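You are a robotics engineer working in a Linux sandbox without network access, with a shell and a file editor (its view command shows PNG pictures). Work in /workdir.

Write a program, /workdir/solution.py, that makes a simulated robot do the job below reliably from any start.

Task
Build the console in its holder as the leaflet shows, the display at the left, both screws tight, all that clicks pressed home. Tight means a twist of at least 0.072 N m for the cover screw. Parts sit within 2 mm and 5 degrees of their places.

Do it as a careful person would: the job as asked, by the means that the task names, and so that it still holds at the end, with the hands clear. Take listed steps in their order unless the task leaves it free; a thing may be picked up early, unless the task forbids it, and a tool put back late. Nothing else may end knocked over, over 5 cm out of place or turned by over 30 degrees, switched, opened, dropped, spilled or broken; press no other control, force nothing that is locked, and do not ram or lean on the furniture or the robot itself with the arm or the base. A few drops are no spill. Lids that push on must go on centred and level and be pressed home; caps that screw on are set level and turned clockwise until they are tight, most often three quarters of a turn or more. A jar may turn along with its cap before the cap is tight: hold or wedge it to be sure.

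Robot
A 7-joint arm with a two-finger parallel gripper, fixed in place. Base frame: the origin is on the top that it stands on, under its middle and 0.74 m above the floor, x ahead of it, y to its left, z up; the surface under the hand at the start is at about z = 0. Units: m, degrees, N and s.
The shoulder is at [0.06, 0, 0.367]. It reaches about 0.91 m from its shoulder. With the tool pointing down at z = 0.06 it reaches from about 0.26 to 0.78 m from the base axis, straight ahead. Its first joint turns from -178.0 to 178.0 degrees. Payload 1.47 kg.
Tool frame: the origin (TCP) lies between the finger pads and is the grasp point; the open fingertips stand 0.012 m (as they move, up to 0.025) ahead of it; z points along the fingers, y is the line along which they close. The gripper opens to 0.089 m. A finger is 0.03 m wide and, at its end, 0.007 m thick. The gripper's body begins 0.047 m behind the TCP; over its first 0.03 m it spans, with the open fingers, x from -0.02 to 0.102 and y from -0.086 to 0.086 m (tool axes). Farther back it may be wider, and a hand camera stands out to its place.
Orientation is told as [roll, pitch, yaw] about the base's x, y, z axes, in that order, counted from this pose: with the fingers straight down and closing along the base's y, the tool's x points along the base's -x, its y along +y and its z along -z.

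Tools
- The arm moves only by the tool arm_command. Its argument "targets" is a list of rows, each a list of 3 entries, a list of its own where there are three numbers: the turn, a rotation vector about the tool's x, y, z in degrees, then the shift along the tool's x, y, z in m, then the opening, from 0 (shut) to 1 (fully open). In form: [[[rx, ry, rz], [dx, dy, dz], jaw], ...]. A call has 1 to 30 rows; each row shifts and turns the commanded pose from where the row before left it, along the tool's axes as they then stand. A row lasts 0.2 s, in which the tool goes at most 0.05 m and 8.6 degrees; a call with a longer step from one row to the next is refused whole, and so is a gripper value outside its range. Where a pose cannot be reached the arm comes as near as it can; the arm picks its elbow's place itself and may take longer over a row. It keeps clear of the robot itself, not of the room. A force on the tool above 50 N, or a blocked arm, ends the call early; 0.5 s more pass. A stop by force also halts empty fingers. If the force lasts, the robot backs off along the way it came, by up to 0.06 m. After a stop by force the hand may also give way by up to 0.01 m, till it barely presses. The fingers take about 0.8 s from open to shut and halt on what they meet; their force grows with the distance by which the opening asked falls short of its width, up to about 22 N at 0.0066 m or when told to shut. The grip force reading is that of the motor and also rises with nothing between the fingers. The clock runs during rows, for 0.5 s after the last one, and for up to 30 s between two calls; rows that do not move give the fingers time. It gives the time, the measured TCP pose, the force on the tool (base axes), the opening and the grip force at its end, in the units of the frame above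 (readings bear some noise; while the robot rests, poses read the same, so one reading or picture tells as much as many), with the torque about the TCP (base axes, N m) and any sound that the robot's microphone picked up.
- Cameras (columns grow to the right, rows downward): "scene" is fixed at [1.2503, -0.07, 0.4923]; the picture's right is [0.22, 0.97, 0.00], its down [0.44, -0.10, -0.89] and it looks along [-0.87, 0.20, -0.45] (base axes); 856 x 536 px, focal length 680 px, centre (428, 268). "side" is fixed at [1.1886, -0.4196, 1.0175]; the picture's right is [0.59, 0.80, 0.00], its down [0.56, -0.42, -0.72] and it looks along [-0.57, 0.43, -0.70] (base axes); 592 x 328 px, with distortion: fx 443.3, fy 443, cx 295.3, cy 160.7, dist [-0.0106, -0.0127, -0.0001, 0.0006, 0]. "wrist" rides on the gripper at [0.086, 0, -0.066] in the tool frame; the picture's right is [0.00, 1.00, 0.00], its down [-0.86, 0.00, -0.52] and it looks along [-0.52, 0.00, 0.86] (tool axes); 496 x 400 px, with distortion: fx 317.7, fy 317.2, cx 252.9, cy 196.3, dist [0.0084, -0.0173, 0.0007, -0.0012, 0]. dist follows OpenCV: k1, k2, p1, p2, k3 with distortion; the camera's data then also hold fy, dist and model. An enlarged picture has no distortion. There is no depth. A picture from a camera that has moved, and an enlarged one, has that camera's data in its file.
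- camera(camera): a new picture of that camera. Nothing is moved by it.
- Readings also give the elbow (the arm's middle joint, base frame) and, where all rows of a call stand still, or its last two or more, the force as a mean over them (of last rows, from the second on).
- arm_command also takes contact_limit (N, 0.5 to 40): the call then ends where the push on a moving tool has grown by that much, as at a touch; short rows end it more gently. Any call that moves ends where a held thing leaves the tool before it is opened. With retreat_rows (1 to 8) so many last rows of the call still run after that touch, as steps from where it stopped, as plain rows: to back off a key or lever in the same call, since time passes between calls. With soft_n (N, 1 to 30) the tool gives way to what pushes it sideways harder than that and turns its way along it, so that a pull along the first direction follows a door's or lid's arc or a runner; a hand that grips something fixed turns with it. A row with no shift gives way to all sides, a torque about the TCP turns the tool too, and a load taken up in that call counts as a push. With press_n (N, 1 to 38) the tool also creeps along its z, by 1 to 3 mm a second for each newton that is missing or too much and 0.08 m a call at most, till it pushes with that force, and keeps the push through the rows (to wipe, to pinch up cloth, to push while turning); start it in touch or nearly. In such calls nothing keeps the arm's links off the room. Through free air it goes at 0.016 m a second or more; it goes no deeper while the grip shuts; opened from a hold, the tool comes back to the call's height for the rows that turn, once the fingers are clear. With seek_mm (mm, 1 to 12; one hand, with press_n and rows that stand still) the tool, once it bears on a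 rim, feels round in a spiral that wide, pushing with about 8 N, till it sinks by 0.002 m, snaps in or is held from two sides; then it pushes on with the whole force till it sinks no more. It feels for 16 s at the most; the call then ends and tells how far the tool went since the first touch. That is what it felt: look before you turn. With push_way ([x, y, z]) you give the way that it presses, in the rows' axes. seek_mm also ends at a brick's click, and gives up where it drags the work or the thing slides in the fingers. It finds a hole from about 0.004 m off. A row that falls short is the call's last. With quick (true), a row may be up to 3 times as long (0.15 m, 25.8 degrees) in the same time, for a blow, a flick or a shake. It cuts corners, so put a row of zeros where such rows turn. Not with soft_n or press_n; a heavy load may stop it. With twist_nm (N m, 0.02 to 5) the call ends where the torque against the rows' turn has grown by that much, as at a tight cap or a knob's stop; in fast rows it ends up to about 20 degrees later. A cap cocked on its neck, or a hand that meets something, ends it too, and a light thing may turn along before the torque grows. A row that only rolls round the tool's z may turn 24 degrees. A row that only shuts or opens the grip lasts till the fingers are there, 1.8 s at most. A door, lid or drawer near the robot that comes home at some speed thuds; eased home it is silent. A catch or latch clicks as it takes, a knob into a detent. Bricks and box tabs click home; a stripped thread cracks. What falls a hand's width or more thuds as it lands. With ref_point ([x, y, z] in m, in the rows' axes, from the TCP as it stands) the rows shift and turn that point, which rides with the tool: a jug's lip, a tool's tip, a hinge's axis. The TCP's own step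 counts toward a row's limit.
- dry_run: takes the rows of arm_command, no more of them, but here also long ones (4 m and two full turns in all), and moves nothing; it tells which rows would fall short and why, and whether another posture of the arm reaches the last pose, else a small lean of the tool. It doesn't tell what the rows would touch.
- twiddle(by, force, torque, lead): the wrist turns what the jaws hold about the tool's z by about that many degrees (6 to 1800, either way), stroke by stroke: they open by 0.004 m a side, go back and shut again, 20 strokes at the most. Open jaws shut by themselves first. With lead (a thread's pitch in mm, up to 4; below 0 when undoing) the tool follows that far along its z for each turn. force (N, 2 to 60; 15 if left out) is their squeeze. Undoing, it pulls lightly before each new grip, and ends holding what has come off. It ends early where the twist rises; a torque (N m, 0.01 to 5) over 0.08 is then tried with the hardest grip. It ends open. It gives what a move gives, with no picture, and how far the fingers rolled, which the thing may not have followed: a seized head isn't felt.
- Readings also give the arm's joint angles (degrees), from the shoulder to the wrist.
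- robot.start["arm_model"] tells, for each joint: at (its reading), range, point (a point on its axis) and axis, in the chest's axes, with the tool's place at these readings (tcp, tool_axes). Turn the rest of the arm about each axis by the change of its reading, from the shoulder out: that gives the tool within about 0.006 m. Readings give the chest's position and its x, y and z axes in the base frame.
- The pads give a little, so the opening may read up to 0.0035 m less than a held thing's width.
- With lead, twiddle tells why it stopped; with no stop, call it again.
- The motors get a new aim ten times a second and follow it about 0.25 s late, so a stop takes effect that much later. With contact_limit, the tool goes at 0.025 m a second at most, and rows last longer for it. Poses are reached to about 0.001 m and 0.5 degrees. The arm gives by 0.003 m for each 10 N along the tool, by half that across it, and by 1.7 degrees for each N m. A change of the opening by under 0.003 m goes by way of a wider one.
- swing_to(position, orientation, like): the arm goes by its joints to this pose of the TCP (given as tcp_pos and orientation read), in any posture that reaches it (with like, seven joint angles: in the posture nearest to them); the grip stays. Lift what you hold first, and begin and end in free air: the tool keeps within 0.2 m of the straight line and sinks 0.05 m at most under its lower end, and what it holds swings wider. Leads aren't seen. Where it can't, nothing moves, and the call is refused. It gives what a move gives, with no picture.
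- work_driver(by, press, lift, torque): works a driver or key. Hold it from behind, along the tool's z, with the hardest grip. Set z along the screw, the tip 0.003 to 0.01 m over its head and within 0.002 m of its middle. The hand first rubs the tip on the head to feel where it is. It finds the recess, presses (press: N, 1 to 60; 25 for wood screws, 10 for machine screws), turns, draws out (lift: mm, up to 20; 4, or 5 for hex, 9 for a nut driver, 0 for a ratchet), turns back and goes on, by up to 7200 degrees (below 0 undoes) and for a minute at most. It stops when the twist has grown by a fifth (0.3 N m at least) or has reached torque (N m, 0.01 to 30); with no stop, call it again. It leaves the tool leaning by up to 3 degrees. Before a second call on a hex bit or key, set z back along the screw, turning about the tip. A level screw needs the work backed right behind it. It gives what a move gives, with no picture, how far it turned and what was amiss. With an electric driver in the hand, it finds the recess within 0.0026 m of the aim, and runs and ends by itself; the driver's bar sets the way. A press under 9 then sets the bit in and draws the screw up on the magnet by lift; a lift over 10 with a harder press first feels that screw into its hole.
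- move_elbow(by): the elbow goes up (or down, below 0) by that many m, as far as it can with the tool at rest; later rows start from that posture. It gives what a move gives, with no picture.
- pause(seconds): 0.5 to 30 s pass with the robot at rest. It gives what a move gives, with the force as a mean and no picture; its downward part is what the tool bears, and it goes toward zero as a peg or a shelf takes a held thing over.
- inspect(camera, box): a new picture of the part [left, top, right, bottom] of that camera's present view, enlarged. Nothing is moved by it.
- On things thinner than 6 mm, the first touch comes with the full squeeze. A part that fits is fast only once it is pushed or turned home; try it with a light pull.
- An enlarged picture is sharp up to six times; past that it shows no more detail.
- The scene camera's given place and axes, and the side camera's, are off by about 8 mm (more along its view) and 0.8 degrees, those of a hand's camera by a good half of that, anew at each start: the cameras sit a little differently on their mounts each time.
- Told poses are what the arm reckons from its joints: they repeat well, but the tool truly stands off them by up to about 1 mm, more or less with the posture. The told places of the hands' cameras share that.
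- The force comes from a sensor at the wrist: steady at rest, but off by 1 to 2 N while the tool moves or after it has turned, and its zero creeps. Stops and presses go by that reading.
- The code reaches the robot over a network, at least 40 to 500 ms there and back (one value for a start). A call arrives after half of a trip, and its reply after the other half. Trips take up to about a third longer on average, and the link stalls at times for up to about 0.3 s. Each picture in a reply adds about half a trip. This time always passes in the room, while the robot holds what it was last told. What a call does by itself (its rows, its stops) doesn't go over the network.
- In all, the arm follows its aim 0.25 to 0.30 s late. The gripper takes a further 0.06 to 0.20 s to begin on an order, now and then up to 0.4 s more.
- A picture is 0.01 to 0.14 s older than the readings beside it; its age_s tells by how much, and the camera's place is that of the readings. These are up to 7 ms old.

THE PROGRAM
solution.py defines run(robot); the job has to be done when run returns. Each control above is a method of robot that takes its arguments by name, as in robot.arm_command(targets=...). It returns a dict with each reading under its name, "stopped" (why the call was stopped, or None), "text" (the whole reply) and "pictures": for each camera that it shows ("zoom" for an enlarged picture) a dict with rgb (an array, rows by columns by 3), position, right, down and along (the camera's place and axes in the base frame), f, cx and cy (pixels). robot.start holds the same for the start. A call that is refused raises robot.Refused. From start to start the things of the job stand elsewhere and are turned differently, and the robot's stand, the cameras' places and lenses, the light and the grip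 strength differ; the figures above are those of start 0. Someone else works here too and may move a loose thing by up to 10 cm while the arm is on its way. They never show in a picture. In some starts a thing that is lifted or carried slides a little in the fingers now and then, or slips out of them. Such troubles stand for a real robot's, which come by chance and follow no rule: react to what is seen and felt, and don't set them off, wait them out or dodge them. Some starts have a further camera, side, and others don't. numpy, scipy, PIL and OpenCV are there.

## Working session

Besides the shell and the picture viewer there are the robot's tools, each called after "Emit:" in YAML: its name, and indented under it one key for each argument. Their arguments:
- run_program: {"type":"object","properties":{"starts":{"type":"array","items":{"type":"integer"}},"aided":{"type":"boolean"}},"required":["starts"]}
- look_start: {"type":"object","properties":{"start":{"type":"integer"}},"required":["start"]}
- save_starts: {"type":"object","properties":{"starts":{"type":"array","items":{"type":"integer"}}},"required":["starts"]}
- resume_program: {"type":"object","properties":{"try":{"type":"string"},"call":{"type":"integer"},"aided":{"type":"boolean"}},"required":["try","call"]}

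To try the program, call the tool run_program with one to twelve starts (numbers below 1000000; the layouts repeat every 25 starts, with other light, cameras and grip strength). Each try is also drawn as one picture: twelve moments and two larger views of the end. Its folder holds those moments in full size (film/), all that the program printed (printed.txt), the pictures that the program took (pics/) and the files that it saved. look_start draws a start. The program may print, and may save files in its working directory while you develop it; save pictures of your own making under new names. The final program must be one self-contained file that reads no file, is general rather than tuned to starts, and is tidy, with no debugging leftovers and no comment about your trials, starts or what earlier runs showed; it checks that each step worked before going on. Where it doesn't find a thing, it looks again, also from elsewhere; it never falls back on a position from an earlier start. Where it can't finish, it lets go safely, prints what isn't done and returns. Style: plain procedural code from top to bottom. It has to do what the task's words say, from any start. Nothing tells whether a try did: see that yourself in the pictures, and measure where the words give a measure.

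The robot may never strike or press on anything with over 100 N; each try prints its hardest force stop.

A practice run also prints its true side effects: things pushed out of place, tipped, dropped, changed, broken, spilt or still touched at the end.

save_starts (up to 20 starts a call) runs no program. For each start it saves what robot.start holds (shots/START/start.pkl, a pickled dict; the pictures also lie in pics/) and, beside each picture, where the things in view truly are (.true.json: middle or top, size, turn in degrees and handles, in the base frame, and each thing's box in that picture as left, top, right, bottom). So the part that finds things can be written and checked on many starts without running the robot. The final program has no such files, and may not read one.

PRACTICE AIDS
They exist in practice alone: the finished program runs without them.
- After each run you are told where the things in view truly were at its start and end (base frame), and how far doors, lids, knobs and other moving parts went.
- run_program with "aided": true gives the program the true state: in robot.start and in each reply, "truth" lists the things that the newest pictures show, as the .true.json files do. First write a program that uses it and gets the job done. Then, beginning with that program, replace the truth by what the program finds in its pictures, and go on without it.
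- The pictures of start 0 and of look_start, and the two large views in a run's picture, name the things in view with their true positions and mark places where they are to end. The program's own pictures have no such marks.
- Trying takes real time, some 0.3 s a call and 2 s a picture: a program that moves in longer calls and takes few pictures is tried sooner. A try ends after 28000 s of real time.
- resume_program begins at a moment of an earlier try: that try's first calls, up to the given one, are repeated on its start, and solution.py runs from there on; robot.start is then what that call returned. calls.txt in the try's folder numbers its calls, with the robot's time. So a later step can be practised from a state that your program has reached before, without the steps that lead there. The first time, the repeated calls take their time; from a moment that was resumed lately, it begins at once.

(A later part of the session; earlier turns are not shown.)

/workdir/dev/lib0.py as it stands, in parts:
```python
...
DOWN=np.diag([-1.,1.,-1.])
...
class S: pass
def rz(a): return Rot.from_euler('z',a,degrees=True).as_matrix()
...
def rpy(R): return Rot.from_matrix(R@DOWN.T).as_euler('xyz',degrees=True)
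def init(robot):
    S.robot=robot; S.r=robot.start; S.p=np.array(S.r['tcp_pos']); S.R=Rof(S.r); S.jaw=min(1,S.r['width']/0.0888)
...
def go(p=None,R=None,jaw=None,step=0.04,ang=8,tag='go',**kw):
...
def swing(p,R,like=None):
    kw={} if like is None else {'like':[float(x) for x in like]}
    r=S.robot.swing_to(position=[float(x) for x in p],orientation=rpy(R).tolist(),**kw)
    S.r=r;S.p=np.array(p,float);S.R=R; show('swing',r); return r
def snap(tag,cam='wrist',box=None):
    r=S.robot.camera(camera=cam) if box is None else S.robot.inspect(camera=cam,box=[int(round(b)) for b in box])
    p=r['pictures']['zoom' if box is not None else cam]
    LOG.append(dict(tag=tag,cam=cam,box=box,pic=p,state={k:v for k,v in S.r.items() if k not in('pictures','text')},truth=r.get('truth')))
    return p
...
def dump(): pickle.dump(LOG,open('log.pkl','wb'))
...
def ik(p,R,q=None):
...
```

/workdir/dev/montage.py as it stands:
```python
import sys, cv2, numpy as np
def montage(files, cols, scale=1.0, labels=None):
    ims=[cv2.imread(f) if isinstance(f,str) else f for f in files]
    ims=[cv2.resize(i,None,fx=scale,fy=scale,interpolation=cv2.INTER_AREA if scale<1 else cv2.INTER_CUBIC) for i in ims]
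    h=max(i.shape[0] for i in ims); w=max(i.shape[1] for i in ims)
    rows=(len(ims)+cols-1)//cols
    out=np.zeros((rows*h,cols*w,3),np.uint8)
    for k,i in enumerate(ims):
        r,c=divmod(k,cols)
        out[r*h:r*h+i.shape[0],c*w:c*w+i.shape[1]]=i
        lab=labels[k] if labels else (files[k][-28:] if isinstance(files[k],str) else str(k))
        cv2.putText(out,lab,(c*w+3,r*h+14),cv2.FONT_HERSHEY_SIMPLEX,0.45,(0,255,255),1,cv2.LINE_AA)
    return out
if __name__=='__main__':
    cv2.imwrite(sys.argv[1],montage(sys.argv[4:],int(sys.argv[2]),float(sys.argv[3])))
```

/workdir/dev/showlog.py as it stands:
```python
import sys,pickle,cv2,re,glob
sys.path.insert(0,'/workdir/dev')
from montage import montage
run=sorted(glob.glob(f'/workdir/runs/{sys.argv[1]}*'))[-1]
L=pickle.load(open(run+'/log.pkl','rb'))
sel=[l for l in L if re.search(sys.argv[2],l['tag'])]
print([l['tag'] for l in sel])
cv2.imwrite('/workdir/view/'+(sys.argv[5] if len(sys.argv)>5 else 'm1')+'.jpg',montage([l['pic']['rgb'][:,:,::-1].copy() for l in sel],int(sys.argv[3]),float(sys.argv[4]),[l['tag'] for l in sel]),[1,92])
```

View /workdir/view/m1.jpg

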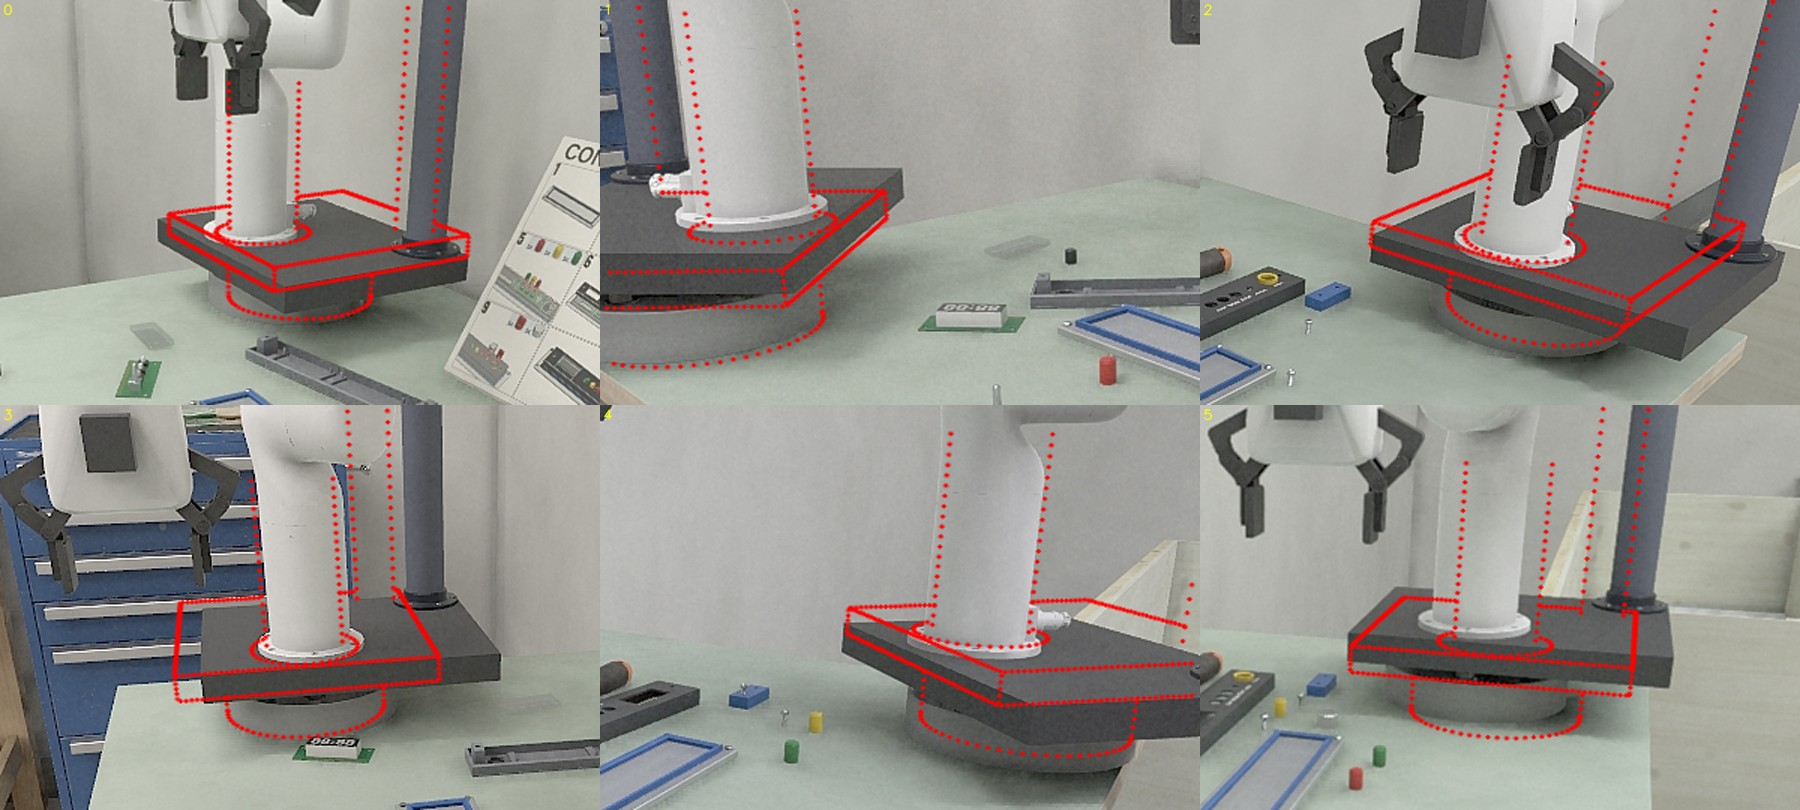

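```bash
cd /workdir && cat > dev/e4.py <<'E'
def run(robot):
    init(robot)
    hx,hy,hyaw={5317:(446.7,91.7,45),4595:(474.4,-120.1,134.9)}[int(round(S.p[0]*1e4))]
    c=np.array([hx,hy,0])/1000; ax=rz(hyaw)[:,0]
    if ax[0]<0: ax=-ax; hyaw-=180
    R=rz(hyaw+180)@DOWN
    p=c+[0,0,0.1]; swing(p,R,ik(p,R))
    for jaw,boxes in ((1,[[0,245,170,380],[355,245,496,360]]),(0.55,[[110,215,255,330],[265,215,410,330]]),(0.2,[[180,215,340,345]]),(0.03,[[190,215,330,330]])):
        go(jaw=jaw); go(jaw=jaw)
        for i,b in enumerate(boxes): snap(f'fing_{jaw}_{i}',box=b)
    go(jaw=1)
    # look at the base plate
    for i,(P,yaw) in enumerate((([0.24,-0.16,0.22],-30),([0.25,0.2,0.22],30))):
        Rr=rz(yaw+180)@DOWN; swing(P,Rr,ik(np.array(P),Rr)); go(); snap(f'base{i}')
    # aim after stops
    S.loud=1
    p=c+[0,0,0.06]; go([0.35,0,0.2],R); go(p,R,0.2); go()
    def mv(tag,rows,**kw):
        r=robot.arm_command(targets=rows,**kw); print(tag,r['time'],np.round((np.array(r['tcp_pos'])-p)*1000,1),r['force'],r.get('mean force'),r['stopped'],[l for l in r['text'].split('\n') if l.split(':')[0] not in('time','tcp_pos','orientation','force','wrist_torque','width','finger_force','joint angles','elbow','chest position','chest axes','mean force',"joints allow a turn about the tool's z of")])
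    Z=[0,0,0]
    mv('still',[[Z,Z,0.2]])
    mv('touch',[[Z,[0,0,0.01],0.2]]*4,contact_limit=3)
    mv('still',[[Z,Z,0.2]]*2)
    mv('up10',[[Z,[0,0,-0.01],0.2],[Z,Z,0.2]])
    mv('touch slow',[[Z,[0,0,0.001],0.2]]*15,contact_limit=3)
    mv('press15',[[Z,Z,0.2]]*8,press_n=15)
    mv('still',[[Z,Z,0.2]]*2)
    mv('press30',[[Z,Z,0.2]]*8,press_n=30)
    mv('up2',[[Z,[0,0,-0.002],0.2],[Z,Z,0.2]])
    mv('up20',[[Z,[0,0,-0.02],0.2],[Z,Z,0.2]])
    r=robot.swing_to(position=p.tolist(),orientation=rpy(R).tolist()); print(r['time'],np.round((np.array(r['tcp_pos'])-p)*1000,1))
    mv('still',[[Z,Z,0.2]])
    mv('down',[[Z,[0,0,0.005],0.2]]*4)
    for i in range(6): mv('down2',[[Z,[0,0,0.002],0.2],[Z,Z,0.2],[Z,Z,0.2]])
    mv('up',[[Z,[0,0,-0.032],0.2],[Z,Z,0.2]])
    dump()
E
cat dev/lib0.py dev/e4.py > solution.py
```

```text
(no output)
```

Emit:
run_program:
  starts: [8,3]

```text
start 8: the program ran to its end; ended at 66 s after 45 calls; force stops 0; side effects: none; picture: runs/007_start8/film.png
truly, at the start (base frame, m): console shell middle [0.683, 0.171, 0.013], turned 48.0 degrees; display board middle [0.596, 0.264, 0.008], turned -58.0 degrees; key board middle [0.589, 0.429, 0.017], turned -94.0 degrees; console cover middle [0.411, -0.107, 0.013], turned 41.0 degrees; green button middle [0.261, 0.035, 0.011], turned -87.0 degrees; yellow button middle [0.197, -0.055, 0.011], turned -148.0 degrees; red button middle [0.549, 0.066, 0.011], turned 143.0 degrees; cover screw middle [0.223, -0.078, 0.009], turned 94.0 degrees; beeper middle [0.685, 0.3, 0.008], turned 130.0 degrees; display window middle [0.405, 0.338, 0.005], turned 58.0 degrees; speed knob middle [0.414, 0.242, 0.008], turned 4.0 degrees; safety tag middle [0.459, 0.217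, 0.012], turned 58.0 degrees; console leaflet middle [0.678, -0.145, 0.133], turned -135.0 degrees; cross screwdriver middle [0.423, -0.209, 0.015], turned 46.0 degrees
truly, at the end (base frame, m): console shell middle [0.683, 0.171, 0.013], turned 48.0 degrees; display board middle [0.596, 0.264, 0.008], turned -58.0 degrees; key board middle [0.589, 0.429, 0.017], turned -94.0 degrees; console cover middle [0.411, -0.107, 0.013], turned 41.0 degrees; green button middle [0.261, 0.035, 0.011], turned -87.0 degrees; yellow button middle [0.197, -0.055, 0.011], turned -148.0 degrees; red button middle [0.549, 0.066, 0.011], turned 143.0 degrees; cover screw middle [0.223, -0.078, 0.009], turned 94.0 degrees; beeper middle [0.685, 0.3, 0.008], turned 130.0 degrees; display window middle [0.405, 0.338, 0.005], turned 58.0 degrees; speed knob middle [0.414, 0.242, 0.008], turned 4.0 degrees; safety tag middle [0.459, 0.217, 0.012], turned 58.0 degrees; cross screwdriver middle [0.423, -0.209, 0.015], turned 46.0 degrees; console leaflet middle [0.678, -0.145, 0.133], turned -135.0 degrees
1, 23.5, -15.9, 142.2, 22.7, 16.4, -48.4]   {"joints allow a turn about the tool's z of": [260.0, -190.0]}
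go t 34.0 [0.4463, 0.0917, 0.0601] [0.0, 0.1, -135.0] F [1.7, -1.2, -1.8] T [0.19, 0.24, 0.0] w 0.0177 0.0 q [32.8, 23.4, -15.6, 142.4, 22.8, 16.1, -48.7]   {'mean force': [1.57, -1.2, -1.62], "joints allow a turn about the tool's z of": [260.0, -190.0]}
still 35.0 [-0.4  0.1  0.2] [1.6, -1.0, -1.8] [1.64, -1.14, -1.74] None []
touch 37.3 [  0.2   0.5 -25.7] [-0.1, -0.1, 0.9] None stopped in row 4: the force on the tool changed by as much as was asked; the commanded pose now lies on the row's line, as far along as the tool got ["stopped in row 4: the force on the tool changed by as much as was asked; the commanded pose now lies on the row's line, as far along as the tool got"]
still 38.6 [ -0.6  -0.5 -25.7] [0.0, -0.2, 0.6] [0.09, -0.03, 0.62] None []
up10 39.9 [ -0.6  -0.6 -16.4] [-0.3, 0.0, 0.2] None None []
touch slow 43.3 [  0.5  -0.1 -25.6] [-0.1, 0.0, 0.5] None stopped in row 13: the force on the tool changed by as much as was asked; the commanded pose now lies on the row's line, as far along as the tool got ["stopped in row 13: the force on the tool changed by as much as was asked; the commanded pose now lies on the row's line, as far along as the tool got"]
press15 45.8 [  0.6  -0.2 -25.7] [-4.0, -1.5, 15.8] [-3.94, -1.43, 14.93] None []
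still 47.1 [  0.6  -0.3 -25.7] [-3.9, -1.6, 15.6] [-3.97, -1.48, 15.72] None []
press30 49.5 [  1.   -0.6 -25.8] [-9.6, -2.4, 31.9] [-8.69, -2.39, 29.52] None []
up2 50.8 [  1.4  -1.6 -25.7] [-1.1, -0.1, 3.0] None stopped in row 2: the held thing left the tool; the commanded pose is now the measured one ['stopped in row 2: the held thing left the tool; the commanded pose is now the measured one']
up20 52.0 [ 1.4 -2.2 -6. ] [-0.1, -0.1, 0.1] None None []
53.2 [ 0.1 -0.2 -0.1]
still 54.3 [ 0.1  0.  -0.2] [0.0, 0.1, 0.1] [0.01, 0.08, 0.0] None []
down 56.0 [  0.6   0.  -19.3] [0.2, 0.2, 0.1] None None []
down2 57.5 [  0.1  -0.1 -21.8] [0.0, 0.2, 0.2] [0.0, 0.16, 0.15] None []
down2 59.0 [  0.2   0.  -23.9] [0.1, 0.1, -0.1] [0.07, 0.12, -0.13] None []
down2 60.5 [  0.4  -0.3 -25.5] [0.2, -0.2, 1.0] [-0.1, -0.08, 1.06] None []
down2 61.9 [  0.4  -0.4 -25.6] [-1.7, -0.5, 5.5] [-1.79, -0.48, 5.65] None []
down2 63.4 [  0.5  -0.5 -25.6] [-3.8, -0.9, 10.8] [-3.78, -0.84, 10.89] None []
down2 64.9 [  0.6  -0.6 -25.7] [-5.8, -1.5, 16.2] [-5.65, -1.43, 16.23] None []
up 66.2 [ 0.2 -0.2 -0.3] [0.1, -0.2, 0.1] None None []

start 3: the program ran to its end; ended at 64 s after 45 calls; force stops 0; side effects: none; picture: runs/007_start3/film.png
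truly, at the start (base frame, m): console shell middle [0.435, 0.062, 0.013], turned -177.0 degrees; display board middle [0.254, -0.014, 0.008], turned 176.0 degrees; key board middle [0.348, -0.24, 0.017], turned 177.0 degrees; console cover middle [0.722, -0.197, 0.013], turned -45.0 degrees; green button middle [0.471, -0.256, 0.011], turned -110.0 degrees; yellow button middle [0.587, -0.045, 0.011], turned -164.0 degrees; red button middle [0.39, -0.155, 0.011], turned 33.0 degrees; cover screw middle [0.591, -0.292, 0.009], turned 1.0 degrees; cover screw middle [0.629, -0.319, 0.009], turned 44.0 degrees; beeper middle [0.323, 0.187, 0.008], turned -77.0 degrees; display window middle [0.258, 0.234, 0.005], turned -126.0 degrees; speed knob middle [0.666, -0.027, 0.008], turned -2.0 degrees; safety tag middle [0.539, -0.313, 0.012], turned -91.0 degrees; cross screwdriver middle [0.803, -0.158, 0.015], turned 137.0 degrees
truly, at the end (base frame, m): console shell middle [0.435, 0.062, 0.013], turned -177.0 degrees; display board middle [0.254, -0.014, 0.008], turned 176.0 degrees; key board middle [0.348, -0.24, 0.017], turned 177.0 degrees; console cover middle [0.722, -0.197, 0.013], turned -45.0 degrees; green button middle [0.471, -0.256, 0.011], turned -110.0 degrees; yellow button middle [0.587, -0.045, 0.011], turned -164.0 degrees; red button middle [0.39, -0.155, 0.011], turned 33.0 degrees; cover screw middle [0.591, -0.292, 0.009], turned 1.0 degrees; cover screw middle [0.629, -0.319, 0.009], turned 44.0 degrees; beeper middle [0.323, 0.187, 0.008], turned -77.0 degrees; display window middle [0.258, 0.234, 0.005], turned -126.0 degrees; speed knob middle [0.666, -0.027, 0.008], turned -2.0 degrees; safety tag middle [0.539, -0.313, 0.012],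 turned -91.0 degrees; cross screwdriver middle [0.803, -0.158, 0.015], turned 137.0 degrees; console leaflet middle [0.752, 0.105, 0.133], turned -42.0 degrees
3]   {"joints allow a turn about the tool's z of": [180.0, -270.0]}
go t 31.1 [0.4745, -0.12, 0.0601] [0.3, -0.1, 135.0] F [-1.2, -1.6, -2.5] T [0.23, -0.17, 0.0] w 0.0175 0.1 q [-3.9, 26.4, -10.4, 135.4, 13.5, 19.3, 19.1]   {"joints allow a turn about the tool's z of": [190.0, -250.0]}
go t 32.1 [0.4742, -0.1195, 0.0598] [0.3, 0.0, 135.0] F [-1.2, -1.6, -2.7] T [0.24, -0.17, 0.01] w 0.0175 0.0 q [-3.8, 26.4, -10.3, 135.6, 13.5, 18.9, 19.1]   {'mean force': [-1.13, -1.67, -2.72], "joints allow a turn about the tool's z of": [190.0, -250.0]}
still 33.2 [-0.1  0.6 -0.1] [-1.2, -1.7, -2.9] [-1.22, -1.63, -2.77] None []
touch 35.4 [  0.2   0.7 -26. ] [-0.1, 0.1, 1.0] None stopped in row 4: the force on the tool changed by as much as was asked; the commanded pose now lies on the row's line, as far along as the tool got ["stopped in row 4: the force on the tool changed by as much as was asked; the commanded pose now lies on the row's line, as far along as the tool got"]
still 36.7 [  0.1   0.7 -26. ] [0.1, -0.1, 0.4] [0.17, -0.06, 0.54] None []
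up10 37.9 [ -0.1   1.  -16.3] [0.0, -0.2, -0.1] None None []
touch slow 41.1 [  0.2   0.6 -26.2] [-0.1, 0.1, 0.4] None stopped in row 12: the force on the tool changed by as much as was asked; the commanded pose now lies on the row's line, as far along as the tool got ["stopped in row 12: the force on the tool changed by as much as was asked; the commanded pose now lies on the row's line, as far along as the tool got"]
press15 43.6 [  0.8   0.8 -26.4] [-4.8, 1.8, 14.8] [-5.03, 1.96, 14.7] None []
still 44.9 [  0.8   0.8 -26.4] [-4.7, 1.7, 14.7] [-4.75, 1.77, 14.7] None []
press30 47.5 [  1.    1.  -26.5] [-10.8, 5.1, 30.2] [-10.38, 4.74, 29.41] None []
up2 48.8 [  1.2   1.1 -26.5] [-7.6, 4.2, 23.1] None None []
up20 50.0 [ -0.2   1.  -16.4] [-0.1, 0.1, -0.3] None None []
51.1 [0.  0.  0.2]
still 52.2 [ 0.2 -0.1  0. ] [-0.1, 0.0, -0.2] [-0.08, -0.05, -0.18] None []
down 53.8 [  0.   -0.2 -19.8] [0.0, 0.1, 0.1] None None []
down2 55.2 [  0.    0.2 -22.2] [0.0, 0.1, 0.2] [-0.09, 0.01, 0.11] None []
down2 56.7 [  0.    0.  -24.1] [-0.2, 0.1, 0.1] [-0.16, 0.05, 0.07] None []
down2 58.2 [  0.   -0.1 -26.2] [-0.1, -0.1, 0.3] [-0.18, -0.03, 0.23] None []
down2 59.6 [  0.2   0.1 -26.3] [-1.8, 0.7, 5.0] [-1.8, 0.74, 4.88] None []
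down2 61.1 [  0.3   0.2 -26.4] [-4.0, 1.4, 10.2] [-3.96, 1.26, 9.9] None []
down2 62.5 [  0.4   0.3 -26.4] [-6.2, 1.9, 15.4] [-6.12, 1.9, 15.2] None []
up 63.8 [0.1 0.6 0.5] [-0.3, 0.1, -0.4] None None []
```

```bash
cd /workdir; python3 dev/showlog.py '007_start8' 'fing|base' 4 1
```

```text
['fing_1_0', 'fing_1_1', 'fing_0.55_0', 'fing_0.55_1', 'fing_0.2_0', 'fing_0.03_0', 'base0', 'base1']
```

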